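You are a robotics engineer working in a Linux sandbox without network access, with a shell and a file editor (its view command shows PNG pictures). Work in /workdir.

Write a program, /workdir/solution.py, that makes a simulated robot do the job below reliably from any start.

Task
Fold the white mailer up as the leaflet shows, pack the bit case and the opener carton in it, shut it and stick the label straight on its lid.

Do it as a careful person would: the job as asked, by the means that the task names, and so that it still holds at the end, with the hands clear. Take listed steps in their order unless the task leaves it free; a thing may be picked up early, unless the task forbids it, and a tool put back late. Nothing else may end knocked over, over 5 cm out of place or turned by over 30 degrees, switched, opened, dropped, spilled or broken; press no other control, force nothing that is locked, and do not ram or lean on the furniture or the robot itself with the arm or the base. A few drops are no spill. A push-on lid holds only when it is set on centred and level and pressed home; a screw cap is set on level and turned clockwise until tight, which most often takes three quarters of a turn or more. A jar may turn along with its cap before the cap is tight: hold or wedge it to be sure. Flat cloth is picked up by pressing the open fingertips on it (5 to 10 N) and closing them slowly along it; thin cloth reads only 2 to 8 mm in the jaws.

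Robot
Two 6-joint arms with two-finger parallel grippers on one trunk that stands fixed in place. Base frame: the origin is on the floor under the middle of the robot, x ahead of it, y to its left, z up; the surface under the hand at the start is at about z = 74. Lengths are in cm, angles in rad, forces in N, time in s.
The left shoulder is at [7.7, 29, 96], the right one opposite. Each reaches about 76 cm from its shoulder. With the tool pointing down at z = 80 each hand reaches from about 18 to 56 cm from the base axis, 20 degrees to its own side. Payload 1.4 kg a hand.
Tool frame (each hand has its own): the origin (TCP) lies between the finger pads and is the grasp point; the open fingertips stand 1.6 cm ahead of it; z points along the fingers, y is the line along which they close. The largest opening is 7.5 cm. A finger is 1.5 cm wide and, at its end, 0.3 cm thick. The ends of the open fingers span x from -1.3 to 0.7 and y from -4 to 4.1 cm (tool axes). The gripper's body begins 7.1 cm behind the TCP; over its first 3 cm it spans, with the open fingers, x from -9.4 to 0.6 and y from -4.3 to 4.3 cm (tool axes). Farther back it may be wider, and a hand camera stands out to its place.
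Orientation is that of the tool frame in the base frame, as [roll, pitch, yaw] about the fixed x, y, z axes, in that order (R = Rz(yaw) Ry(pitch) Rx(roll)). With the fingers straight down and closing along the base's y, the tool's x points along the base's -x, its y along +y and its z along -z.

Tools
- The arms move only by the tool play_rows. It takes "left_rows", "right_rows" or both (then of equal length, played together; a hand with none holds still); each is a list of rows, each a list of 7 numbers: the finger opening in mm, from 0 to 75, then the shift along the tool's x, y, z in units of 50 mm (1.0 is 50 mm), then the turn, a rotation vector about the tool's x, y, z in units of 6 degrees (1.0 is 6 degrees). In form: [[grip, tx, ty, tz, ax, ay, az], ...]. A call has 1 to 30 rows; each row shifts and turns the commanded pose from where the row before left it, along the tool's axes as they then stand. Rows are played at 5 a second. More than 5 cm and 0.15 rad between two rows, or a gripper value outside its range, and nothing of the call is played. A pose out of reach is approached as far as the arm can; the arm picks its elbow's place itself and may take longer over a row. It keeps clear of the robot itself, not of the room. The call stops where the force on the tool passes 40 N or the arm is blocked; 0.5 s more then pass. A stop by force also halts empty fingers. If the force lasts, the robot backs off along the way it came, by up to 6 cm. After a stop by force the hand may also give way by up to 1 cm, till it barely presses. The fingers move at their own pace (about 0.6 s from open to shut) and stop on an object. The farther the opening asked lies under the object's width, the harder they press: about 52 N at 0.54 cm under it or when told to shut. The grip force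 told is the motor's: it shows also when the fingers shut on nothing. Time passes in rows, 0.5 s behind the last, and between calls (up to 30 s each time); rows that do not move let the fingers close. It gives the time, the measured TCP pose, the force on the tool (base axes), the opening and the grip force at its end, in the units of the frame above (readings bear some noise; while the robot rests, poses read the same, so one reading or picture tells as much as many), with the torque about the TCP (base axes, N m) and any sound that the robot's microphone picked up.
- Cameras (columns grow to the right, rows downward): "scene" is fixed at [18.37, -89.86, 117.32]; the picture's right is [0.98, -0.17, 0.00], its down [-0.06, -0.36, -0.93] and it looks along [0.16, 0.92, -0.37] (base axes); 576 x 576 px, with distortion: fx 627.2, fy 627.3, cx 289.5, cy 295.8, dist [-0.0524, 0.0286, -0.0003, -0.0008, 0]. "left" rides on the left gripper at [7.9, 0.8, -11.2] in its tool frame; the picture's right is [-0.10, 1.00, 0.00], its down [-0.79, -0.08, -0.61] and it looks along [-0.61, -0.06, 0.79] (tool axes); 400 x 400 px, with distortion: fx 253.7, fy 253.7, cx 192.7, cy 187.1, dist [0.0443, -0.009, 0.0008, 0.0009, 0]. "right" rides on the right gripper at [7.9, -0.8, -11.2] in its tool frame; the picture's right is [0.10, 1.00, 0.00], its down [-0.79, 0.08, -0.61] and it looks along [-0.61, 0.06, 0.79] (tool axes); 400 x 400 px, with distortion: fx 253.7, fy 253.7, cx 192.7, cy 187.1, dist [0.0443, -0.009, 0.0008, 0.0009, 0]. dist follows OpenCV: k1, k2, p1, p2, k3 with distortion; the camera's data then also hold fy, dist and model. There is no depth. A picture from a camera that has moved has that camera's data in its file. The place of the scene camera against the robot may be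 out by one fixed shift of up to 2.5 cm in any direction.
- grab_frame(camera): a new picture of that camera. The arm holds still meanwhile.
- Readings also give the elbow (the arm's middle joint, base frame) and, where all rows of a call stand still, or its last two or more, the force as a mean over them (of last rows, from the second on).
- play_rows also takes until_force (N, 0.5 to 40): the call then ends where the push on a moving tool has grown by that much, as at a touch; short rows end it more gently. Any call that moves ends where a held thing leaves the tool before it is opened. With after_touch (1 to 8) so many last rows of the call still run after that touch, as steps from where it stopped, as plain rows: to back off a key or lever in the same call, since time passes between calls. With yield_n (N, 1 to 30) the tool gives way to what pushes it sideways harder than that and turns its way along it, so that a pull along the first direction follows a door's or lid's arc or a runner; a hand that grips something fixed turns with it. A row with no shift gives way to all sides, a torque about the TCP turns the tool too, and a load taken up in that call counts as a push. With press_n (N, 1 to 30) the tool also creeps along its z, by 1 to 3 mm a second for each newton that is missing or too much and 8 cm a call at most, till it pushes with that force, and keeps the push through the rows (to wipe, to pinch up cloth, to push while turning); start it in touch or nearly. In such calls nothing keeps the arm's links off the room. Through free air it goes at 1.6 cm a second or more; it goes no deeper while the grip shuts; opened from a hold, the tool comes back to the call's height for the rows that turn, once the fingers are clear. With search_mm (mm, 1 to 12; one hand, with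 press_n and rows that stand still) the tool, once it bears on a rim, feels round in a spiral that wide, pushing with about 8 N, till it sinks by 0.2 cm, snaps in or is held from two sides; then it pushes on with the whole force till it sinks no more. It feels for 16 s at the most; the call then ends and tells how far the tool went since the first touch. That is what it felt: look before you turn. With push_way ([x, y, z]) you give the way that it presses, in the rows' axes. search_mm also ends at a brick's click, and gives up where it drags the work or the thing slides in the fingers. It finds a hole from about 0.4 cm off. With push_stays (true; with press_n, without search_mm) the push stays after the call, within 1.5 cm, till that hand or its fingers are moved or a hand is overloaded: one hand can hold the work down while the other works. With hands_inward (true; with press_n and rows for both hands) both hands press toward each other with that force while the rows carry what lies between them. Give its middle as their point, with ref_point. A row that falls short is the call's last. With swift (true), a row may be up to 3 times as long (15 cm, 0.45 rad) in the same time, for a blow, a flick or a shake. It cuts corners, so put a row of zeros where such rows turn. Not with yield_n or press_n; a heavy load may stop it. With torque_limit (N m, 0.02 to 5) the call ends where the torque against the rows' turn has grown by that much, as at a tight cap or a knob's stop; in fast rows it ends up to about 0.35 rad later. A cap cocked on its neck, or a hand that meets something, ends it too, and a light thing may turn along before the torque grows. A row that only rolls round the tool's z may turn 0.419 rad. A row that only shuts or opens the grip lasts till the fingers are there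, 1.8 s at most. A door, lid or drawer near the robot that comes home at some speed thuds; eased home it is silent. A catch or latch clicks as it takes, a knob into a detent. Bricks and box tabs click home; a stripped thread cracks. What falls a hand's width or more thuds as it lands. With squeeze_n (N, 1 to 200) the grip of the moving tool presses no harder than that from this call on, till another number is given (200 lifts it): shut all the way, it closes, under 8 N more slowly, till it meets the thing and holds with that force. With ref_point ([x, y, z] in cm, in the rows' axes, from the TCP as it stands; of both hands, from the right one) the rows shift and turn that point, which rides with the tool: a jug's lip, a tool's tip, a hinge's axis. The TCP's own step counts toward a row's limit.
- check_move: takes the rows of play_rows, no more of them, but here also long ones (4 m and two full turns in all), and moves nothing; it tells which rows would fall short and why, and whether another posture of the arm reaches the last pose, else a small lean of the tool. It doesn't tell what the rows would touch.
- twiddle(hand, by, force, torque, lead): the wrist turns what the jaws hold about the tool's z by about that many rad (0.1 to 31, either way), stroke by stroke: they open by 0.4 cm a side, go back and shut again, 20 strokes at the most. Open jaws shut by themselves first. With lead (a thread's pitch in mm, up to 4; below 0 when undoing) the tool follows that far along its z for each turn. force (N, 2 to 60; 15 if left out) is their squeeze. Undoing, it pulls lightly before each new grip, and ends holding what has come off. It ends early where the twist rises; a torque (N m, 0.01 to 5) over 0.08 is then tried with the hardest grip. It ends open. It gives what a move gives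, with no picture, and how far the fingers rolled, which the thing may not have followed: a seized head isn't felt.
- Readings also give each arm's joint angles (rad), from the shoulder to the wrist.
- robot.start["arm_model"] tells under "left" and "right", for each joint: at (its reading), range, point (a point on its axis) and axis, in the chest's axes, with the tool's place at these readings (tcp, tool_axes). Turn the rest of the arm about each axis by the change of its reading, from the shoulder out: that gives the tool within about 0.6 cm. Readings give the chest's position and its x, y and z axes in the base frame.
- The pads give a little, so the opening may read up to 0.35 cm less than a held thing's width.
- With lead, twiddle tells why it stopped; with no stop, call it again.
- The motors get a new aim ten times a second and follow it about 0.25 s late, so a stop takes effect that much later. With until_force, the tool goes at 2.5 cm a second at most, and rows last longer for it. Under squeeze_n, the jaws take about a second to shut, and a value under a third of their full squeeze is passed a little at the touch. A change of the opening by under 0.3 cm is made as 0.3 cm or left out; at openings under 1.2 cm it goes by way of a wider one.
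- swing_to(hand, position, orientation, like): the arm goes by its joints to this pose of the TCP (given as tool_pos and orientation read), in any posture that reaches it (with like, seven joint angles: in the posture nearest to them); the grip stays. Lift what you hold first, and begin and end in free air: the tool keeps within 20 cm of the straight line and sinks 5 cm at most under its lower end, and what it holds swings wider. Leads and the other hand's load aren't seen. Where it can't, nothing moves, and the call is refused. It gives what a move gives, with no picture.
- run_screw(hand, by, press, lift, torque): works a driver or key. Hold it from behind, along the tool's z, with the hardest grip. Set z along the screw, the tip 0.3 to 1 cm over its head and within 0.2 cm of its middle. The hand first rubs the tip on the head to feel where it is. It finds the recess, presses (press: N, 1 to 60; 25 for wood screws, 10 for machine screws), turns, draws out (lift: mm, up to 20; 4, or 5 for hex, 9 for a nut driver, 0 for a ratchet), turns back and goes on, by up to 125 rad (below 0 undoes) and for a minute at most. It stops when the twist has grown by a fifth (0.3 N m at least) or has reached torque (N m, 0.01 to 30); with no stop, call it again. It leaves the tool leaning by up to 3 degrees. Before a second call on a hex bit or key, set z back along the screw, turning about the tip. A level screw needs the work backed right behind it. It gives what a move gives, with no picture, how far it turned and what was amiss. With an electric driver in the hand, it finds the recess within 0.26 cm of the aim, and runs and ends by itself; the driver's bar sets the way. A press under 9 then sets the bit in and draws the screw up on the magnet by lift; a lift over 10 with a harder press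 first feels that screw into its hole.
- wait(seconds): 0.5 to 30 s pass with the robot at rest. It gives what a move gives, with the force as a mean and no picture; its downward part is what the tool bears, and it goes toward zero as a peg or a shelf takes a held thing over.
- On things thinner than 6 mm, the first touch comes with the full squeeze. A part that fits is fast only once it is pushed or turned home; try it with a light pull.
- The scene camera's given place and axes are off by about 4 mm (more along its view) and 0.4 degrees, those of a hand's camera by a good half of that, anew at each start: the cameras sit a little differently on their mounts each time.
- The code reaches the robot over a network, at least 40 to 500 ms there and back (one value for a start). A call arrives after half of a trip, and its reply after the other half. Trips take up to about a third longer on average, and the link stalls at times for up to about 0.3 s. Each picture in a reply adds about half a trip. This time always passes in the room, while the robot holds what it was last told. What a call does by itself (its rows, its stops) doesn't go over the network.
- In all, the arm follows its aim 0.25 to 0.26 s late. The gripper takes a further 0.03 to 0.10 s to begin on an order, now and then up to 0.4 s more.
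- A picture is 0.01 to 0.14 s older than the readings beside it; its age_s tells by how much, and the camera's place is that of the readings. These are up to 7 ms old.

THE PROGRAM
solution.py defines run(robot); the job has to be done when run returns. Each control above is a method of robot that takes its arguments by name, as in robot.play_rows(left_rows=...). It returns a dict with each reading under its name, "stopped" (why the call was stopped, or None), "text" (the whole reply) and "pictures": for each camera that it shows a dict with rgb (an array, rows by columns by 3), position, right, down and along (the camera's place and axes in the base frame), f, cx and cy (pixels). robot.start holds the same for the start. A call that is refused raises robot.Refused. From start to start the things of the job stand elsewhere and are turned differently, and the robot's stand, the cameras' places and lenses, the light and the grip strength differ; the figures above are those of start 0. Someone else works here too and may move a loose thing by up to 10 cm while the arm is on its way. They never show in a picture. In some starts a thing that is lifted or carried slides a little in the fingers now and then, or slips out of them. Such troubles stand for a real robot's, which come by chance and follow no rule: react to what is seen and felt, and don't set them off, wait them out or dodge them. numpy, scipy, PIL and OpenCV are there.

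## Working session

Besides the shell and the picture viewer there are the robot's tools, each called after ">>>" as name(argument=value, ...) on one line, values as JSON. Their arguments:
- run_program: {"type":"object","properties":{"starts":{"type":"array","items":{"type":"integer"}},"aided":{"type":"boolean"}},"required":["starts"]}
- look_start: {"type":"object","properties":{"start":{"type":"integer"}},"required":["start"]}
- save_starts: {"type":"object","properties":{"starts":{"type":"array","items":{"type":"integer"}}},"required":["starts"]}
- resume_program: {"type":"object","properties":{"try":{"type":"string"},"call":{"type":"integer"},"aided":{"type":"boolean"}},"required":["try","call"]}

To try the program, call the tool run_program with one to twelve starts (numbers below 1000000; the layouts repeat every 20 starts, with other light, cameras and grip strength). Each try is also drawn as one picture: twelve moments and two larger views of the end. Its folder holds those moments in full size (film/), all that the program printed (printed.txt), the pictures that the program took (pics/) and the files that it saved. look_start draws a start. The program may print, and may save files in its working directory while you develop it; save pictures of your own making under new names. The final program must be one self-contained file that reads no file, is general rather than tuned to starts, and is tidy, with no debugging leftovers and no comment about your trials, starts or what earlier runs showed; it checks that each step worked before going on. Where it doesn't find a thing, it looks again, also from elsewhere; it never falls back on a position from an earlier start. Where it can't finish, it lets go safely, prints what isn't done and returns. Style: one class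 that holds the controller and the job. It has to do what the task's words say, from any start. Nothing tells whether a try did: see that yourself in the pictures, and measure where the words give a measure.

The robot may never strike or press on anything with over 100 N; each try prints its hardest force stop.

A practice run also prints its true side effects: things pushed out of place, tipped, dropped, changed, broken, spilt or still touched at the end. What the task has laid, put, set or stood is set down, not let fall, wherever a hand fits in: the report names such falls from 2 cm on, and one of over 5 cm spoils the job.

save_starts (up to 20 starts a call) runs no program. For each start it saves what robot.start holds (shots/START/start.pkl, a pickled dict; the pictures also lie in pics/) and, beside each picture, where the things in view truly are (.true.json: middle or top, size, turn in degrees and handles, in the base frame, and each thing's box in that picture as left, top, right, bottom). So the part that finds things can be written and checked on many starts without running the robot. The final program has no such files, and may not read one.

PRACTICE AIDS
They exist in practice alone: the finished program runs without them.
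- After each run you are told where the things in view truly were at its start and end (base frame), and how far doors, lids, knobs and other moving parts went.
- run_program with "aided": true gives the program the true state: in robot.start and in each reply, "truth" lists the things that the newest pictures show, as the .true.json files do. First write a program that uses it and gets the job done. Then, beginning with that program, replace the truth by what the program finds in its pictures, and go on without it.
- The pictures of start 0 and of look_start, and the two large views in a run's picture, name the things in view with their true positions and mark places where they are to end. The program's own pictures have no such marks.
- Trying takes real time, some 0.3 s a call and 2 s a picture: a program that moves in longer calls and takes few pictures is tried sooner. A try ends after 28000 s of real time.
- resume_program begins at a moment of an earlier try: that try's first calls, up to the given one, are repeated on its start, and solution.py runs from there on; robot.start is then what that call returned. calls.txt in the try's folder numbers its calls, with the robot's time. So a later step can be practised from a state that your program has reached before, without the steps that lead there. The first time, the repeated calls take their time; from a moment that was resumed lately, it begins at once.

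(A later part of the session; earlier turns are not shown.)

```bash
cd /workdir && wc -l src/* && cat src/1_geometry.py src/2_vision.py
```

```text
  380 src/1_geometry.py
  443 src/2_vision.py
  368 src/3_control.py
  760 src/4_steps.py
 1951 total
"""Fold a roll-end mailer, pack it, shut it and label it, with two arms.

Lengths are in cm and angles in degrees; joint angles and rotation vectors are in rad.
A frame is (x, y, yaw) on the table top. The box frame lies under the middle of the mailer's floor,
with X towards the lid and Y to the left.
A way is a fingertip pose: (position, tool axes) or (position, tool axes, force to exert).
"""
import contextlib
import itertools

import cv2
import numpy as np
from scipy.ndimage import map_coordinates
from scipy.optimize import least_squares
from scipy.spatial.transform import Rotation

LEFT, RIGHT = HANDS = ('left', 'right')
SIDE = {LEFT: 1, RIGHT: -1}
OTHER = {LEFT: RIGHT, RIGHT: LEFT}
TABLE = 74.0
ORIGIN = np.zeros(3)
EX, EY, EZ = np.eye(3)


# ---------------------------------------------------------------- rotations and frames

def vec(*values):
    return np.array(values, float)


def sin(angle):
    return np.sin(np.radians(angle))


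def cos(angle):
    return np.cos(np.radians(angle))


def rotation(vector):
    return cv2.Rodrigues(np.array(vector, float))[0]


def rotation_vector(matrix):
    return Rotation.from_matrix(matrix).as_rotvec()


def rot_x(angle):
    return rotation(EX * np.radians(angle))


def rot_y(angle):
    return rotation(EY * np.radians(angle))


def rot_z(angle):
    return rotation(EZ * np.radians(angle))


def wrap(angle, period=360):
    return (angle + period / 2) % period - period / 2


def to_base(frame, points):
    return np.asarray(points, float) @ rot_z(frame[2]).T + (frame[0], frame[1], TABLE)


def to_frame(frame, points):
    return (np.asarray(points, float) - (frame[0], frame[1], TABLE)) @ rot_z(frame[2])


def way_to_base(frame, way):
    turn = rot_z(frame[2])
    return to_base(frame, way[0]), turn @ way[1], turn @ (way[2] if len(way) > 2 else ORIGIN)


def blend(a, b, part):
    """The pose, with its force if it has one, that lies the given part of the way from a to b."""
    axes = a[1] @ rotation(part * rotation_vector(a[1].T @ b[1]))
    return (a[0] + part * (b[0] - a[0]), axes, *(f + part * (g - f) for f, g in zip(a[2:], b[2:])))


def gap(a, b):
    """Distance and turn (rad) between two poses."""
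    return np.linalg.norm(b[0] - a[0]), np.linalg.norm(rotation_vector(a[1].T @ b[1]))


# ---------------------------------------------------------------- the arms

DOWN = np.diag([-1.0, 1.0, -1.0])
TIP = vec(0, 0, 1.6)
WRIST_TO_TCP = vec(4.405, 0, 16.63)
JOINT_RANGE = np.array([[-2.583, 3.019], [-1.536, 2.059], [0.035, 3.054],
                        [-1.536, 1.536], [0.035, 3.107], [-2.059, 2.059]])
JOINT_STIFFNESS = vec(200, 300, 250, 30, 15, 15)    # N m / rad
LINK_MASS = vec(1.4, 1.0, 0.45, 0.4, 0.6)           # kg
JOINT_SAG = vec(0, 0.0007, 0.0006, 0.009, 0.014, 0.002)     # rad / N m, unseen by the motors
# The shift by which an arm makes up for the zero errors of its three wrist joints: fixed part, then per rad.
WRIST_TRIM = np.array([[0.5, 23, -4.6, -0.6], [-0.4, 0.6, -13.2, 4], [0.1, -3.4, 1.1, 0.6]])
# Spread of an arm's errors: joint zeros, camera shift and turn, sag per N m, base shift and turn.
ERROR_SPREAD = np.r_[np.radians([0.5, 0.5, 0.5, 3.5, 2, 2.5]), [0.2] * 3, [0.003] * 3,
                     [0.0005] * 3, [0.004] * 3, [0.35] * 3, [0.006] * 3]


def shoulder(hand):
    return vec(6, 30 * SIDE[hand], 96)


def forward(hand, q):
    """TCP, tool axes, and a point and the direction of each joint's axis."""
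    side = SIDE[hand]
    swing = rotation(-side * q[0] * EZ)
    upper = swing @ rotation(q[1] * EY)
    lower = swing @ rotation((q[1] + q[2] - np.pi / 2) * EY)
    link = swing @ rotation((q[1] + q[2] + q[3] - np.pi) * EY)
    wrist = link @ rotation(side * (q[4] - np.pi / 2) * EX)
    axes = wrist @ rotation(side * q[5] * EZ) @ DOWN
    points = np.cumsum([shoulder(hand), 2 * swing[:, 0], 26.4 * upper[:, 2], lower @ (24.5, 0, 6),
                        -7.4 * link[:, 2], ORIGIN], axis=0)
    directions = np.array([-side * EZ, *[swing[:, 1]] * 3, side * link[:, 0], side * wrist[:, 2]])
    return points[5] + axes @ WRIST_TO_TCP, axes, points, directions


def inverse(hand, tcp, axes):
    """Joint angles for a pose, and how far they stay from the nearest limit (negative: out of reach)."""
    side = SIDE[hand]
    wrist = tcp - axes @ WRIST_TO_TCP - shoulder(hand)
    swing = np.arctan2(wrist[1], wrist[0])
    m = rotation(-swing * EZ) @ axes @ DOWN
    pitch = np.arctan2(m[0, 2], m[2, 2])
    out = np.hypot(wrist[0], wrist[1]) - 2 + 7.4 * np.sin(pitch)
    up = wrist[2] + 7.4 * np.cos(pitch)
    upper, lower = 26.4, np.hypot(24.5, 6)
    stretch = (out ** 2 + up ** 2 - upper ** 2 - lower ** 2) / (2 * upper * lower)
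    bend = np.arccos(np.clip(stretch, -1, 1))
    lift = np.arctan2(out, up) - np.arctan2(lower * np.sin(bend), upper + lower * np.cos(bend))
    elbow = bend - np.arctan2(24.5, 6) + np.pi / 2
    q = vec(-side * swing, lift, elbow, pitch - lift - elbow + np.pi,
            np.pi / 2 - side * np.arcsin(np.clip(m[1, 2], -1, 1)), side * np.arctan2(m[1, 0], m[1, 1]))
    slack = min((q - JOINT_RANGE[:, 0]).min(), (JOINT_RANGE[:, 1] - q).min(), bend - 0.25 - max(stretch - 1, 0))
    return q, slack


def trunk_gap(tcp, axes):
    """How far the hand's camera and wrist stay from the robot's own foot."""
    points = tcp + np.array([(7.9, 0, -11.2), (-4.4, 0, -16.6), (-4.4, 0, -21)]) @ axes.T
    return np.maximum(points[:, 0] - 16, points[:, 2] - 86.5).min() - 3


def gravity_torques(hand, q):
    _, axes, points, directions = forward(hand, q)
    centres = np.vstack([(points[1:4] + points[2:5]) / 2, points[4] + [axes @ (0, 0, 2), axes @ (0.5, 0, 9)]])
    levers = np.cross(centres[None] - points[:, None], -0.0981 * EZ)
    carried = np.arange(1, 6)[None] >= np.arange(6)[:, None]
    return (np.einsum('jlk,jk->jl', levers, directions) * carried) @ LINK_MASS


def true_pose(hand, q, torques, errors):
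    """Where the TCP really is at these joint readings."""
    tcp, axes, points, _ = forward(hand, q + errors[:6] + (JOINT_SAG + errors[12:18]) * torques)
    trim = WRIST_TRIM @ np.r_[1, errors[3:6]] * (1, SIDE[hand], 1)
    stretch = (points[3] - points[1]) / 51.7
    tcp = tcp - stretch * 0.027 * trim[0] ** 2 / max(1 - stretch @ stretch, 0.05)    # the trim fails at full reach
    pivot, lean = vec(35, 0, TABLE), rotation(errors[21:24] + (0.0065 * SIDE[hand], -0.017, 0))
    return lean @ (tcp - pivot) + pivot + trim + errors[18:21], lean @ axes


# ---------------------------------------------------------------- the mailer

CARD = 0.26
FLOOR_X, WALL, LID = 5.4, 6.32, 10.43
LID_TOP = WALL + CARD / 2
SIZES = {'bit case': vec(10, 4.8, 1.9), 'opener carton': vec(12.8, 4.2, 1.8), 'label': vec(8, 5.8, 0)}
LEVELS = {'bit case': CARD, 'opener carton': CARD + SIZES['bit case'][2]}    # the carton lies on the case
PACKING_PLACE = vec(0.3, -0.25, 0)
LABEL_HEIGHT, LABEL_SLANT = 7.5, 27    # how high the label lies on its feeder, and how steeply it is laid down
LABEL_PLACE = vec(0, -1.75, LID_TOP)


def mailer_panels():
    """For each panel of the flat blank: its parent, a point and the direction of its crease, its outline."""
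    def whole(half):
        return np.array(half + [(x, -y) for x, y in half[::-1]])

    panels = {
        'floor': (None, None, None, whole([(-5.4, 9.33), (5.4, 9.33)])),
        'front': ('floor', vec(-5.4, 0, 0), EY, whole([(-11.6, 9), (-5.4, 9)])),
        'back': ('floor', vec(5.4, 0, 0), -EY, whole([(5.4, 9), (11.72, 9)])),
        'lid': ('back', vec(11.72, 0, 0), -EY, whole([(11.72, 8.15), (22.15, 8.15)])),
        'tuck': ('lid', vec(22.15, 0, 0), -EY,
                 whole([(22.15, 7.75), (25.6, 7.75), (26.7, 7.45), (27.55, 6.6), (27.85, 5.5)]))}
    flaps = {
        'front ear': ('front', [(-11.45, 9), (-11.35, 11.3), (-9.95, 13.75), (-6.1, 13.75), (-5.75, 13.4),
                                (-5.75, 9)]),
        'back ear': ('back', [(5.75, 9), (5.75, 13.4), (6.1, 13.75), (9.95, 13.75), (11.4, 11.4), (11.55, 9)]),
        'wing': ('lid', [(12.05, 8.15), (12.05, 9), (12.35, 9.9), (13.1, 11), (14.4, 12.2), (16.5, 13.5),
                         (19.6, 13.5), (21.55, 8.15)]),
        'outer': ('floor', [(-5.55, 9.33), (-5.55, 15.65), (5.55, 15.65), (5.55, 9.33)]),
        'top': ('{} outer', [(-5.2, 15.65), (-5.2, 16.32), (5.2, 16.32), (5.2, 15.65)]),
        'inner': ('{} top', [(-5.2, 16.32), (-4.85, 22.25), (4.85, 22.25), (5.2, 16.32)])}
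    for hand, side in SIDE.items():
        for name, (parent, outline) in flaps.items():
            panels[f'{hand} {name}'] = (parent.format(hand), vec(0, side * outline[0][1], 0), side * EX,
                                        np.array(outline)[::side] * (1, side))
    return panels


PANELS = mailer_panels()


def panel_poses(folds):
    """For each panel, the turn and shift that take it from the flat blank to the given folds."""
    poses = {'floor': (np.eye(3), ORIGIN)}
    for name, (parent, point, direction, _) in PANELS.items():
        if parent:
            turn, shift = poses[parent]
            fold, crease = rotation(direction * np.radians(folds.get(name, 0))), point + EZ * CARD / 2
            poses[name] = turn @ fold, turn @ (crease - fold @ crease) + shift
    return poses


# ---------------------------------------------------------------- ways round the mailer

def tool(yaw=0, pitch=0, roll=0):
    """Fingers down, then rolled towards +y, pitched towards +x and turned about the vertical."""
    return rot_z(yaw) @ rot_y(-pitch) @ rot_x(roll) @ DOWN


def sided(hand, point, yaw=0, pitch=0, roll=0):
    """A way that is given for the left hand, mirrored if it is for the right."""
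    side = SIDE[hand]
    return vec(*point) * (1, side, 1), tool(side * yaw, pitch, side * roll)


def shifted(way, x=0, y=0, z=0):
    return (way[0] + vec(x, y, z), *way[1:])


def pushing(way, force):
    return way[0], way[1], -force * EZ


def by_finger(way, finger, grip):
    """The way that puts the inner face of one finger (+1 or -1 along the tool's y) at this way's point."""
    return (way[0] - way[1][:, 1] * finger * grip / 20, *way[1:])


def slope(angle):
    """Direction that rises from +X by this angle; slope(angle + 90) is a panel's inside."""
    return vec(cos(angle), 0, sin(angle))


def lid_crease(back):
    return vec(FLOOR_X, 0, CARD / 2) + WALL * slope(back)


def wing_reach(wing):
    """The y to which a fingertip on the table fits under the left wing, when that stands at this angle."""
    return 8.15 + max(0.55 / np.tan(np.radians(max(wing, 14))), 1)


def lid_lift(angle, grip=75, wing=None):
    """The left hand's lower finger under the lid, or its wing if given; the lid rises in line with the back wall."""
    radius, y, pitch, tilt = (np.interp(angle, [0, 15, 30, 45, 60, 75], values) for values in (
        [11.6, 11.5, 11.5, 11.8, 12.3, 12.5], [7, 7, 7, 6.8, 6.6, 6.5],
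        [112, 105, 92, 78, 60, 45], [-22, -18, -14, -10, -4, 0]))
    if wing is not None:
        radius, y, tilt = 11.6, wing_reach(wing), -22
    point = vec(FLOOR_X, y, CARD / 2) + radius * slope(angle)
    return by_finger((point, rot_y(90 - angle) @ tool(-90, pitch) @ rot_x(tilt)), 1, grip)


def lid_pinch(back, lid, force=0):
    """The left hand's pinch on the lid; both angles are taken from the table."""
    return pushing((lid_crease(back) + 6.2 * slope(lid) + 6.5 * EY, rot_y(90 - lid) @ tool(-90, 45)), force)


def back_push(angle, force=0, off=0.5):
    """The right fingertips on the outside of the back wall."""
    point = vec(FLOOR_X, -2.5, CARD / 2) + 5.2 * slope(angle) - off * slope(angle + 90)
    return point, tool(90, 22, 12) if off < 2 else tool(80, 30, 10), force * vec(-0.25, 0, -0.97)


def front_push(angle, force=0, radius=5.0):
    """The right fingertips on the outside of the front wall."""
    point = vec(-FLOOR_X, -5.5, CARD / 2) + radius * slope(180 - angle) + 0.5 * slope(270 - angle)
    axes = tool(90, np.interp(angle, [25, 110], [25, 32]), np.interp(angle, [25, 80, 150], [-36, -20, -10]))
    return point, axes, force * vec(0.28, 0, -0.96)


def front_pinch(angle, force=0, radius=3.2, pitch=35, y=-4.5):
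    """The right hand's pinch on the front wall."""
    point = vec(-FLOOR_X, y, CARD / 2) + radius * slope(180 - angle)
    return pushing((point, rot_y(angle - 90) @ tool(90, pitch)), force)


def side_pinch(hand, z=3.0, force=0, y=9.0, roll=0):
    """A pinch from above on the hand's own double side wall."""
    return pushing((vec(-1, SIDE[hand] * y, z), rot_x(SIDE[hand] * roll) @ tool(0, 33)), force)


def ear_point(hand, wall, angle, upright):
    """A point just outside the end of an ear of the 'front' or 'back' wall."""
    ear = f'{hand} {wall} ear'
    turn, shift = panel_poses({wall: upright, ear: angle})[ear]
    return turn @ (7.4 if wall == 'back' else -7.4, SIDE[hand] * 12.6, -0.6) + shift


def flap_push(hand, y, z, roll, pitch=0, grip=0):
    """The finger farther from the box under or against the long side flap."""
    side = SIDE[hand]
    return by_finger((vec(-1, side * y, z), rot_x(side * roll) @ tool(0, pitch)), side, grip)


def palm_press(hand, z, force=0):
    """The fingers slant down on both sides of the side wall, so that the palm between them meets its top."""
    return pushing((vec(3, SIDE[hand] * 9, z), tool(0, 44)), force)


def astride(hand, inner, outer):
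    """The way and the grip that put the fingertips at these (y, z) on both sides of a side wall."""
    span, middle = np.subtract(outer, inner), np.add(inner, outer) / 2
    roll = np.degrees(np.arctan2(span[1], span[0]))
    return side_pinch(hand, middle[1], y=middle[0], roll=roll), 10 * np.hypot(*span)


def tuck_pinch(back, lid, tuck, radius=2.2, y=-3.5):
    """The right hand's pinch on the tuck flap."""
    point = lid_crease(back) + LID * slope(lid) + radius * slope(lid + tuck) + y * EY
    return point, rot_y(90 - lid - tuck) @ tool(90, 46)


def wing_pinch(hand, back, lid, wing, depth=1.8, aside=0, along=5.3):
    """A pinch on the hand's own lid wing."""
    side = SIDE[hand]
    point = lid_crease(back) + along * slope(lid) + depth * sin(wing) * slope(lid + 90)
    point[1] = side * (8.15 + aside + depth * cos(wing))
    return point, rot_y(-lid) @ rot_x(side * (wing - 90)) @ tool(0, -3)


def wing_clamp(hand, back, lid, y, over, grip=None):
    """The way and the grip with one finger behind the lid and one on its wing, `over` above the lid."""
    side, skew = SIDE[hand], np.interp(lid, [80, 115], [12, 0])
    if grip is None:
        grip = 10 * ((8.15 - y) * sin(skew) + (over + 0.2) * cos(skew))
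    finger = lid_crease(back) + 4.8 * slope(lid) + over * slope(lid + 90) + side * y * EY
    across = cos(skew) * slope(lid + 90) - side * sin(skew) * EY
    return (finger - grip / 20 * across, rot_y(90 - lid) @ rot_z(side * skew) @ tool(-90 * side, 73)), grip


def lid_push(back, lid, force=0, off=0.6):
    """The left fingertips on the outside of the lid."""
< truncated lines 358-542 >
...gths, directions[:, ::-1] * (-1, 1)


def inside(outline, points):
    starts, _, _, normals = borders(outline)
    return (points @ normals.T <= (starts * normals).sum(1)).all(1)


def rim_samples():
    """Points along the panels' borders in the flat blank: place, outward normal, panel, cut edge or crease."""
    rows = []
    for index, (*_, outline) in enumerate(PANELS.values()):
        for start, direction, length, normal in zip(*borders(outline)):
            count = int(length / 0.55) if length > 1 else 0
            rows += [(*(start + direction * length * (i + 0.5) / count), *normal, index) for i in range(count)]
    rows = np.array([row for row in rows if row[0] > -11.5 or abs(row[1]) > 1.4])
    beyond = rows[:, :2] + 0.1 * rows[:, 2:4]
    cut = ~np.any([inside(outline, beyond) for *_, outline in PANELS.values()], axis=0)
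    return (np.c_[rows[:, :2], np.full(len(rows), CARD / 2)], np.c_[rows[:, 2:4], np.zeros(len(rows))],
            rows[:, 4].astype(int), cut)


RIM_POINTS, RIM_NORMALS, RIM_PANEL, RIM_CUT = rim_samples()


def frame_of(state):
    return vec(state['x'], state['y'], state['yaw'])


def placed_panels(state):
    """Turns and shifts from the flat blank to the base frame, in the order of PANELS."""
    turn, poses = rot_z(state['yaw']), panel_poses(state).values()
    return np.array([turn @ pose[0] for pose in poses]), to_base(frame_of(state), [pose[1] for pose in poses])


def first_card(placed, eye, points):
    """How far along the line from the eye to each point the first panel is met (1 at the point)."""
    nearest = np.full(len(points), np.inf)
    for (*_, outline), turn, shift in zip(PANELS.values(), *placed):
        start, rays = (eye - shift) @ turn, (points - eye) @ turn
        part = (CARD / 2 - start[2]) / np.where(np.abs(rays[:, 2]) < 1e-9, 1e-9, rays[:, 2])
        met = (part > 0) & inside(outline, start[:2] + part[:, None] * rays[:, :2])
        nearest = np.where(met, np.minimum(nearest, part), nearest)
    return nearest


def visible_rim(state, shot):
    """The rim samples where the shot should show card ending: points, outward normals and panels."""
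    placed = turns, shifts = placed_panels(state)
    turn = turns[RIM_PANEL]
    middles = np.einsum('nij,nj->ni', turn, RIM_POINTS) + shifts[RIM_PANEL]
    normals = np.einsum('nij,nj->ni', turn, RIM_NORMALS)
    sights = shot['eye'] - middles
    distances = np.linalg.norm(sights, axis=1)
    sights /= distances[:, None]
    facing = (turn[:, :, 2] * sights).sum(1)
    points = middles + turn[:, :, 2] * np.sign(facing)[:, None] * CARD / 2
    across = normals - sights * (normals * sights).sum(1)[:, None]
    across /= np.linalg.norm(across, axis=1)[:, None]
    unhidden = first_card(placed, shot['eye'], points - 0.1 * across) > 1 - 0.15 / distances
    outermost = np.isinf(first_card(placed, shot['eye'], points + 0.4 * across))
    edge_shows = RIM_CUT & ((normals * sights).sum(1) * CARD * shot['f'] / distances > 0.8)
    keep = unhidden & (outermost | edge_shows) & (np.abs(facing) > 0.12)
    return points[keep], normals[keep], np.cross(turn[:, :, 2], normals)[keep], RIM_PANEL[keep]


def image_normals(shot, points, normals, tangents):
    """Pixels of the points, and the unit vectors that lead straight out over the edge in the picture."""
    pixels = project(shot, points)
    along = project(shot, points + 0.05 * tangents) - pixels
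    out = along[:, ::-1] * (1, -1) / np.maximum(np.linalg.norm(along, axis=1), 1e-9)[:, None]
    return pixels, out * np.sign(((project(shot, points + 0.05 * normals) - pixels) * out).sum(1))[:, None]


def find_edges(shot, pixels, out, reach):
    """How far out from each pixel card ends, within reach; NaN where no such edge is seen."""
    offsets = np.arange(-reach - 2, reach + 2.1, 0.25)
    along = out[:, ::-1] * (1, -1)
    lines = pixels[:, None, None] + offsets[:, None, None] * out[:, None, None] \
        + vec(-1, 0, 1)[:, None] * along[:, None, None]
    hue, light = sample(shot['hue'], lines).mean(2), sample(shot['light'], lines).mean(2)
    drop = hue[:, 4:-12] - hue[:, 12:-4] + 0.5 * np.abs(light[:, 4:-12] - light[:, 12:-4])
    card = (hue[:, :-16] > 0.15) & (light[:, :-16] > -0.7)
    ends = (hue[:, :-16] - np.minimum(hue[:, 12:-4], hue[:, 16:]) > 0.1) & (light[:, 16:] > -1.2)
    peaks = (drop >= np.roll(drop, 1, 1)) & (drop > np.roll(drop, -1, 1)) & (drop > 0.1)
    peaks[:, [0, -1]] = False
    merit = np.where(card & ends & peaks, np.minimum(drop, 0.3) * (1 - 0.5 * np.abs(offsets[8:-8]) / reach), 0)
    return np.where(merit.max(1) > 0, offsets[8:-8][merit.argmax(1)], np.nan)


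def levers(state, names, points, panels):
    """How each point moves per unit of each named value of the state."""
    turns, shifts = placed_panels(state)
    order = list(PANELS)
    moves = []
    for name in names:
        if name in ('x', 'y'):
            moves.append(np.tile(EX if name == 'x' else EY, (len(points), 1)))
        elif name == 'yaw':
            moves.append(np.radians(np.cross(EZ, points - to_base(frame_of(state), ORIGIN))))
        else:
            index, (_, point, direction, _) = order.index(name), PANELS[name]
            carried = np.isin(panels, [order.index(panel) for panel in borne_by(name)])
            crease = turns[index] @ point + shifts[index]
            moves.append(np.radians(np.cross(turns[index] @ direction, points - crease)) * carried[:, None])
    return np.reshape(moves, (len(names), len(points), 3))


def borne_by(name):
    return [name] + [panel for child in PANELS if PANELS[child][0] == name for panel in borne_by(child)]


def fit_edges(shots, state, prior, spreads, camera_spread, reaches):
    """Adjust the values named in spreads, and the shots' cameras, till the mailer's rim lies on the edges seen.

    Returns the state, its covariance (the named values, then shift and turn of each camera)
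    and, for each sample that found an edge, how many pixels it is left off by.
    """
    state, names = dict(state), list(spreads)
    sigma = np.r_[[spreads[name] for name in names], np.tile(np.repeat(camera_spread, 3), len(shots))]
    moved = np.r_[[state[name] - prior[name] for name in names], np.zeros(6 * len(shots))]
    for reach in reaches:
        slopes, misses = [], []
        for number, shot in enumerate(shots):
            points, normals, tangents, panels = visible_rim(state, shot)
            pixels, out = image_normals(shot, points, normals, tangents)
            miss = find_edges(shot, pixels, out, reach)
            found = np.isfinite(miss)
            points, pixels, out = points[found], pixels[found], out[found]
            gradient = np.stack([((project(shot, points + 0.01 * axis) - pixels) * out).sum(1) / 0.01
                                 for axis in np.eye(3)], 1)
            block, first = np.zeros((len(points), len(sigma))), len(names) + 6 * number
            block[:, :len(names)] = (levers(state, names, points, panels[found]) * gradient).sum(2).T
            block[:, first:first + 6] = np.c_[-gradient, np.cross(gradient, points - shot['eye'])]
            slopes.append(block)
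            misses.append(miss[found])
        slopes, misses, step = np.vstack(slopes), np.concatenate(misses), np.zeros(len(sigma))
        for _ in range(5):
            weights = 1 / (1 + ((misses - slopes @ step) / max(0.6, reach / 4)) ** 2)
            normal = slopes.T @ (slopes * weights[:, None]) + np.diag(sigma ** -2)
            step = np.linalg.solve(normal, slopes.T @ (weights * misses) - moved / sigma ** 2)
        moved += step
        for name, change in zip(names, step):
            state[name] += change
        for shot, change in zip(shots, step[len(names):].reshape(-1, 6)):
            shot['eye'], shot['axes'] = shot['eye'] + change[:3], rotation(change[3:]) @ shot['axes']
    return state, np.linalg.inv(normal), misses - slopes @ step


def flat_state(frame):
    return dict(dict.fromkeys(PANELS, 0.0), x=frame[0], y=frame[1], yaw=frame[2])


def mailer_corners(state):
    turns, shifts = placed_panels(state)
    return [outline @ turn[:, :2].T + shift for (*_, outline), turn, shift in zip(PANELS.values(), turns, shifts)]


def table_votes(shot):
    """A small picture that is +1 where card hides the table and -1 where wood is seen."""
    rows, columns = np.indices(shot['hue'].shape)
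    rays = np.stack([columns - shot['cx'], rows - shot['cy'], np.full(rows.shape, shot['f'])], -1) @ shot['axes'].T
    ground = shot['eye'] + rays * (TABLE - shot['eye'][2]) / np.minimum(rays[..., 2:], -1e-3)
    table = (ground[..., 0] > shot['table front']) & (ground[..., 0] < 57) & (np.abs(ground[..., 1]) < 48)
    card = table & (shot['hue'] > 0.15) & (shot['light'] > -0.7)
    wood = (np.abs(shot['hue'] + 0.06) < 0.16) & (shot['light'] > -1)
    return cv2.resize(card.astype(np.float32) - wood, None, fx=0.25, fy=0.25, interpolation=cv2.INTER_AREA)


def match_outline(shots, prior, spreads, doubts):
    """The state in which the mailer covers most card and least wood, and how much of what it covers is wood.

    A close view has many pixels and deep shade, and so counts less.
    """
    corners = np.vstack(mailer_corners(prior))
    depths = [((corners - shot['eye']) @ shot['axes'][:, 2]).min() for shot in shots]
    views = [(shot, table_votes(shot) * min(depth / 22, 1) ** 3) for shot, depth in zip(shots, depths) if depth > 5]
    cuts = np.cumsum([len(outline) for *_, outline in PANELS.values()])[:-1]

    def covered(state):
        points, found = np.vstack(mailer_corners(state)), []
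        for shot, votes in views:
            mask = np.zeros(votes.shape, np.uint8)
            for outline in np.split((4 * project(shot, points) - 6).astype(np.int32), cuts):
                cv2.fillConvexPoly(mask, outline, 1, shift=4)
            found.append(votes[mask > 0])
        return np.concatenate(found)

    def merit(state):
        return covered(state).sum() - 8 * sum(np.log1p(((state[name] - prior[name]) / spread) ** 2)
                                              for name, spread in spreads.items())

    def best_of(state, choices):
        others = [dict(state, **dict(zip(choices, values))) for values in itertools.product(*choices.values())]
        return max([state] + others, key=merit)

    def settled(state):
        for scale in (2, 1, 1, 0.5, 0.5, 0.25, 0.25):
            if scale >= 1:
                state = best_of(state, doubts)
            for name, spread in spreads.items():
                state = best_of(state, {name: state[name] + scale * spread * vec(-2, -1, 1, 2)})
        return state

    shifts = np.arange(-9, 10, 3)
    far = best_of(prior, {'x': prior['x'] + shifts, 'y': prior['y'] + shifts, 'yaw': prior['yaw'] + vec(-15, 0, 15)})
    best = settled(prior) if far is prior else max(settled(prior), settled(far), key=merit)
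    return best, (covered(best) < 0).mean()


def fit_mailer(shots, prior, doubts):
    """The state that the shots show, or None if they are unclear. Doubts lists far angles that folds may have."""
    def loose(name):
        side = {'front': LEFT, 'back': RIGHT}.get(name, name.split()[0])
        locked = prior['lid'] > 82 or (prior.get(f'{side} inner', 0) > 90 and 'wing' not in name)
        return name in doubts or (prior[name] and not locked)

    spreads = {'x': 1, 'y': 1, 'yaw': 2.5, **{name: 6 for name in PANELS if loose(name)}}
    rough, wood = match_outline(shots, prior, spreads, doubts)
    prior = {name: rough[name] if name in ('x', 'y', 'yaw') or abs(rough[name] - value) > 15 else value
             for name, value in prior.items()}
    state, _, misses = fit_edges(shots, rough, prior, spreads, (0.15, 0.005), (8, 5, 3, 2))
    return state if wood < 0.2 and (np.abs(misses) < 0.7).sum() > max(40, 0.55 * len(misses)) else None


def locate_camera(shot, guess):
    """The camera's place and axes in the flat blank's frame, and their covariance; None if the fit is poor."""
    frame, _ = match_blank([shot], guess, 12, 12)
    shot = dict(shot, eye=to_frame(frame, shot['eye']) + TABLE * EZ, axes=rot_z(-frame[2]) @ shot['axes'])
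    state = flat_state(ORIGIN)
    _, covariance, misses = fit_edges([shot], state, state, {}, (3, 0.15), (12, 8, 5, 3, 2, 2))
    if (np.abs(misses) < 0.7).sum() < max(40, 0.7 * len(misses)):
        return None
    return shot['eye'] - TABLE * EZ, shot['axes'], covariance


# ---------------------------------------------------------------- calibration

SCENE_SPREAD = np.r_[[1.5] * 3, [0.01] * 3]
POSE_SCATTER = np.diag(np.r_[[0.07] * 3, [0.003] * 3] ** 2)


def camera_pose(mount, errors):
    """Place and axes of a camera, from its mount as read with a picture and the errors of what carries it."""
    if mount['camera'] == 'scene':
        return mount['eye'] + errors[:3], rotation(errors[3:]) @ mount['axes']
    tcp, axes = true_pose(mount['camera'], mount['joints'], mount['torques'], errors)
    return tcp + axes @ (mount['eye'] + errors[6:9]), axes @ rotation(errors[9:12]) @ mount['axes']


def calibrate(sightings, errors, frames):
    """The errors of the arms and cameras, and the blank's frames, that best explain the sightings.

    A sighting is (mount, index of the frame, result of locate_camera). Also returns each one's misfit.
    """
    spreads = {LEFT: ERROR_SPREAD, RIGHT: ERROR_SPREAD, 'scene': SCENE_SPREAD}
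    sigma = np.concatenate(list(spreads.values()))
    cuts = np.cumsum([len(spread) for spread in spreads.values()])
    whiteners = [np.linalg.inv(np.linalg.cholesky(seen[2] + POSE_SCATTER)) for *_, seen in sightings]

    def unpack(x):
        return dict(zip(spreads, np.split(x[:cuts[-1]] * sigma, cuts))), x[cuts[-1]:].reshape(-1, 3)

    def misfits(x):
        errors, frames = unpack(x)
        rows = []
        for (mount, index, seen), whitener in zip(sightings, whiteners):
            eye, axes = camera_pose(mount, errors[mount['camera']])
            turn = rotation_vector(rot_z(-frames[index][2]) @ axes @ seen[1].T)
            rows.append(whitener @ np.r_[to_frame(frames[index], eye) - seen[0], turn])
        return np.array(rows)

    x = np.r_[np.concatenate([errors[camera] for camera in spreads]) / sigma, np.ravel(frames)]
    pull = np.diag(np.r_[np.ones(cuts[-1]), np.full(3 * len(frames), 1e-3)])
    centre = np.r_[np.zeros(cuts[-1]), np.ravel(frames)]
    for _ in range(3):
        start, base = x, misfits(x)
        slopes = np.stack([(misfits(x + 1e-3 * unit) - base) / 1e-3 for unit in np.eye(len(x))], -1)
        weights = np.ones(len(base))
        for _ in range(10):
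            weighted = (slopes * weights[:, None, None]).reshape(-1, len(x)).T
            x = start - np.linalg.solve(weighted @ slopes.reshape(-1, len(x)) + pull,
                                        weighted @ base.ravel() + pull @ (start - centre))
            misfit = np.linalg.norm(base + slopes @ (x - start), axis=1)
            weights = 1 / (1 + (misfit / 5) ** 2) ** 2
    return *unpack(x), misfit
```

```bash
cd /workdir && sed -n 355,380p src/1_geometry.py; sed -n 1,165p src/2_vision.py
```

```text
def tuck_push(back, lid, tuck, radius=3.8):
    """The right fingertips on the outside of the tuck flap."""
    angle = lid + tuck
    off = np.interp(angle, [180, 250], [0.6, 0.45])
    point = lid_crease(back) + LID * slope(lid) + radius * slope(angle) - off * slope(angle + 90) - 1.2 * EY
    return point, rot_y(-np.interp(angle, [190, 240], [0, 15])) @ tool(90, 45)


def lid_touch(hand, x, y=0, z=0, force=0):
    """The fingertips on the shut lid, this far from the middle of the label's place."""
    return pushing((LABEL_PLACE + (x, y, z + 0.4), tool(-90 * SIDE[hand], 46)), force)


def label_axes(droop, skew):
    """Fingers along +X, closing up and down, then turned by skew and pointed down by droop."""
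    return rot_y(droop) @ rot_z(skew) @ np.array([EY, EZ, EX]).T


def label_way(hold, height):
    """The way, this high over the lid, that puts the label's far end in its place; hold is the grip's frame on it."""
    end = SIZES['label'][0] / 2
    x = end - np.sqrt((end - hold[0]) ** 2 - min(height, (end - hold[0]) * sin(LABEL_SLANT)) ** 2)
    return LABEL_PLACE + (x, hold[1], height), label_axes(LABEL_SLANT, hold[2])


# ---------------------------------------------------------------- pictures
# A shot is a picture's dict with the camera's place ('eye', 'axes') and maps of 'hue', 'green' and 'light',
# all three measured from the table's wood.

VIEW_CENTRE = vec(40, 0, 0)
ORANGE = -0.27


def project(shot, points):
    local = (points - shot['eye']) @ shot['axes']
    depth = np.maximum(local[..., 2], 1e-3)
    x, y = np.clip(local[..., 0] / depth, -2, 2), np.clip(local[..., 1] / depth, -2, 2)
    k1, k2, p1, p2, k3 = shot['dist']
    r2 = x * x + y * y
    radial = 1 + r2 * (k1 + r2 * (k2 + r2 * k3))
    return np.stack([shot['f'] * (x * radial + 2 * p1 * x * y + p2 * (r2 + 2 * x * x)) + shot['cx'],
                     shot['fy'] * (y * radial + 2 * p2 * x * y + p1 * (r2 + 2 * y * y)) + shot['cy']], -1)


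def top_view(shot, image, xs, ys, height):
    """The image laid on a level plane; rows follow xs and columns ys. Unseen places are 0."""
    points = np.stack([*np.meshgrid(xs, ys, indexing='ij'), np.full((len(xs), len(ys)), TABLE + height)], -1)
    pixels = project(shot, points).astype(np.float32)
    return cv2.remap(image.astype(np.float32), pixels[..., 0], pixels[..., 1], cv2.INTER_LINEAR)


def sample(image, pixels):
    return map_coordinates(image, [pixels[..., 1], pixels[..., 0]], order=1, cval=np.nan)


def shades(rgb):
    """Blueness, greenness and brightness, all logarithmic. Card is bluer than the table's wood."""
    smooth = cv2.GaussianBlur(rgb.astype(np.float32), (0, 0), 0.7) + 2
    return np.log(smooth[..., 2] / smooth[..., 0]), np.log(smooth[..., 1] / smooth[..., 0]), np.log(smooth.mean(2))


def wood_hue(shot, hue):
    """The hue of the table top, or None if too little of the table is in view."""
    xs, ys = np.arange(25, 60, 0.5), np.arange(-45, 45, 0.5)
    lit = top_view(shot, shot['light'], xs, ys, 0) > np.log(45)
    hues = top_view(shot, hue, xs, ys, 0)[lit]
    if len(hues) < 1000:
        return None
    return float(np.median(hues[hues < np.percentile(hues, 10) + 0.2]))


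def card_votes(shot):
    """+1 where the picture shows card, -1 where it shows wood."""
    wood = (np.abs(shot['hue']) < 0.2) & (shot['light'] > -0.9)
    return ((shot['hue'] > 0.28) & (shot['light'] > -0.15)).astype(np.float32) - wood


def match_blank(shots, guess, span, turn):
    """The frame near the guess in which the flat blank best covers the card seen, and the cm² that agree."""
    cell, half = 0.4, 32
    offsets = np.arange(-half - span, half + span, cell)
    votes = sum(top_view(shot, card_votes(shot), guess[0] + offsets, guess[1] + offsets, CARD) for shot in shots)
    best = (-np.inf, None)
    for yaw in guess[2] + np.arange(-turn, turn + 1, 2.0):
        blank = np.zeros((round(2 * half / cell),) * 2, np.uint8)
        for *_, outline in PANELS.values():
            corners = (outline @ rot_z(yaw)[:2, :2].T + half) / cell
            cv2.fillPoly(blank, [np.round(corners[:, ::-1] * 8).astype(np.int32)], 1, shift=3)
        template = 2 * blank.astype(np.float32) - cv2.dilate(blank, np.ones((11, 11), np.uint8))
        scores = cv2.matchTemplate(np.clip(votes, -1, 1), template, cv2.TM_CCORR) * cell ** 2
        row, column = np.unravel_index(scores.argmax(), scores.shape)
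        if scores[row, column] > best[0]:
            best = scores[row, column], vec(guess[0] + row * cell - span, guess[1] + column * cell - span, yaw)
    return best[1], best[0]


def seen_from(shot, point, axes):
    """The shot as it would be if the plane through the point, with these axes, were the table at VIEW_CENTRE."""
    return dict(shot, eye=(shot['eye'] - point) @ axes + VIEW_CENTRE + TABLE * EZ, axes=axes.T @ shot['axes'])


def disc(size):
    return cv2.getStructuringElement(cv2.MORPH_ELLIPSE, (size, size))


def patches(shot, mask, height, trim, bridge):
    """Frame, length and width of each patch that the mask makes on a level plane.

    Spurs under `trim` mm are cut off, and pieces less than `bridge` mm apart count as one.
    """
    xs, ys = np.arange(16, 72, 0.1), np.arange(-62, 62, 0.1)
    image = (top_view(shot, mask, xs, ys, height) > 0.5).astype(np.uint8)
    image = cv2.morphologyEx(image, cv2.MORPH_CLOSE, disc(9))
    cv2.fillPoly(image, cv2.findContours(image, cv2.RETR_EXTERNAL, cv2.CHAIN_APPROX_SIMPLE)[0], 1)
    image = cv2.morphologyEx(image, cv2.MORPH_OPEN, disc(trim))
    groups = cv2.connectedComponents(cv2.dilate(image, np.ones((bridge, bridge), np.uint8)))[1] * image
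    found = []
    for group in np.flatnonzero(np.bincount(groups.ravel())[1:] > 500) + 1:
        (column, row), (wide, high), angle = cv2.minAreaRect(cv2.findNonZero((groups == group).astype(np.uint8)))
        frame = vec(xs[0] + row / 10, ys[0] + column / 10, wrap(90 * (wide > high) - angle, 180))
        found.append((frame, vec(max(wide, high), min(wide, high)) / 10 + 0.1))
    return found


def block(shot, frame, outline, level, thickness):
    """Frame, length and width of the block that shows this outline on its middle plane.

    The outline is made by the top edges that face away from the camera and the bottom edges that face it.
    """
    eye = to_frame(frame, shot['eye'])
    edges = np.outer((1, -1), outline / 2) - eye[:2]
    edges *= (eye[2] - level - thickness * (edges * [[1], [-1]] > 0)) / (eye[2] - level - thickness / 2)
    return vec(*to_base(frame, (*eye[:2] + edges.mean(0), 0))[:2], frame[2]), edges[0] - edges[1]


def past_glare(shot, frame, seen, length, height):
    """Frame, length and width of a block with the end put back that glare has washed out, if any."""
    missing = length - seen[0]
    beyond = list(itertools.product(seen[0] / 2 + missing * vec(0.2, 0.5, 0.8), (-1, 0, 1), [height]))
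    ends = to_base(frame, [beyond, np.multiply(beyond, (-1, 1, 1))])
    light = np.median(sample(shot['light'], project(shot, ends)), axis=1)
    if 0.7 < missing < 6 and light.min() > -0.9 and light.max() > max(0.2, light.min() + 0.2):
        middle = to_base(frame, np.sign(light[0] - light[1]) * missing / 2 * EX)
        return vec(*middle[:2], frame[2]), vec(length - 0.15 * missing, seen[1])
    return frame, seen


def spot(shot, name, level=0):
    """The frame in which the shot shows the thing, by how much its size is off, and its length; None if unseen."""
    size = SIZES[name]
    if name == 'label':
        paper = (shot['hue'] > 0.2) & (shot['light'] > 0)
        feeder = (shot['hue'] > 0.35) & (np.abs(shot['light'] + 0.75) < 0.6)
        found = [patch for patch in patches(shot, paper, level, 31 if level else 9, 1) if not level
                 or top_view(shot, feeder, *(patch[0][:2, None] + np.arange(-7, 8)), level).mean() > 0.15]
    else:
        mask = (shot['green'] > 0.3 if name == 'bit case' else shot['green'] < ORANGE) & (shot['light'] > -1.8)
        found = [past_glare(shot, *block(shot, *patch, level, size[2]), size[0], level + size[2])
                 for patch in patches(shot, mask, level + size[2] / 2, 3, 45)]
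    return min(((frame, np.abs(seen - size[:2]).max(), seen[0]) for frame, seen in found),
               key=lambda choice: choice[1], default=None)


def carton_offset(shots, box):
    """How far left of its place the opener carton lies in the box; 0 unless the shots show both its ends."""
    size, ys = SIZES['opener carton'], np.arange(-8.5, 8.5, 0.1)
    top = np.broadcast_arrays(np.arange(-4, 4, 0.1)[:, None], ys, LEVELS['opener carton'] + size[2])
    points = to_base(box, np.stack(top, -1))
    seen = ys[np.any([(sample(shot['green'], project(shot, points)) < ORANGE).sum(0) > 8 for shot in shots], 0)]
    return (seen[0] + seen[-1]) / 2 - PACKING_PLACE[1] if len(seen) and seen[-1] - seen[0] > size[0] - 1.2 else 0


# ---------------------------------------------------------------- fitting the mailer's edges to pictures
# A state gives the box frame ('x', 'y', 'yaw') and the angle of each panel that is folded.

def borders(outline):
    """Start, direction, length and outward normal of each side of a clockwise outline."""
    sides = np.roll(outline, -1, 0) - outline
    lengths = np.linalg.norm(sides, axis=1)
    directions = sides / lengths[:, None]
    return outline, directions, lengths, directions[:, ::-1] * (-1, 1)


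def inside(outline, points):
    starts, _, _, normals = borders(outline)
    return (points @ normals.T <= (starts * normals).sum(1)).all(1)


def rim_samples():
    """Points along the panels' borders in the flat blank: place, outward normal, panel, cut edge or crease."""
```

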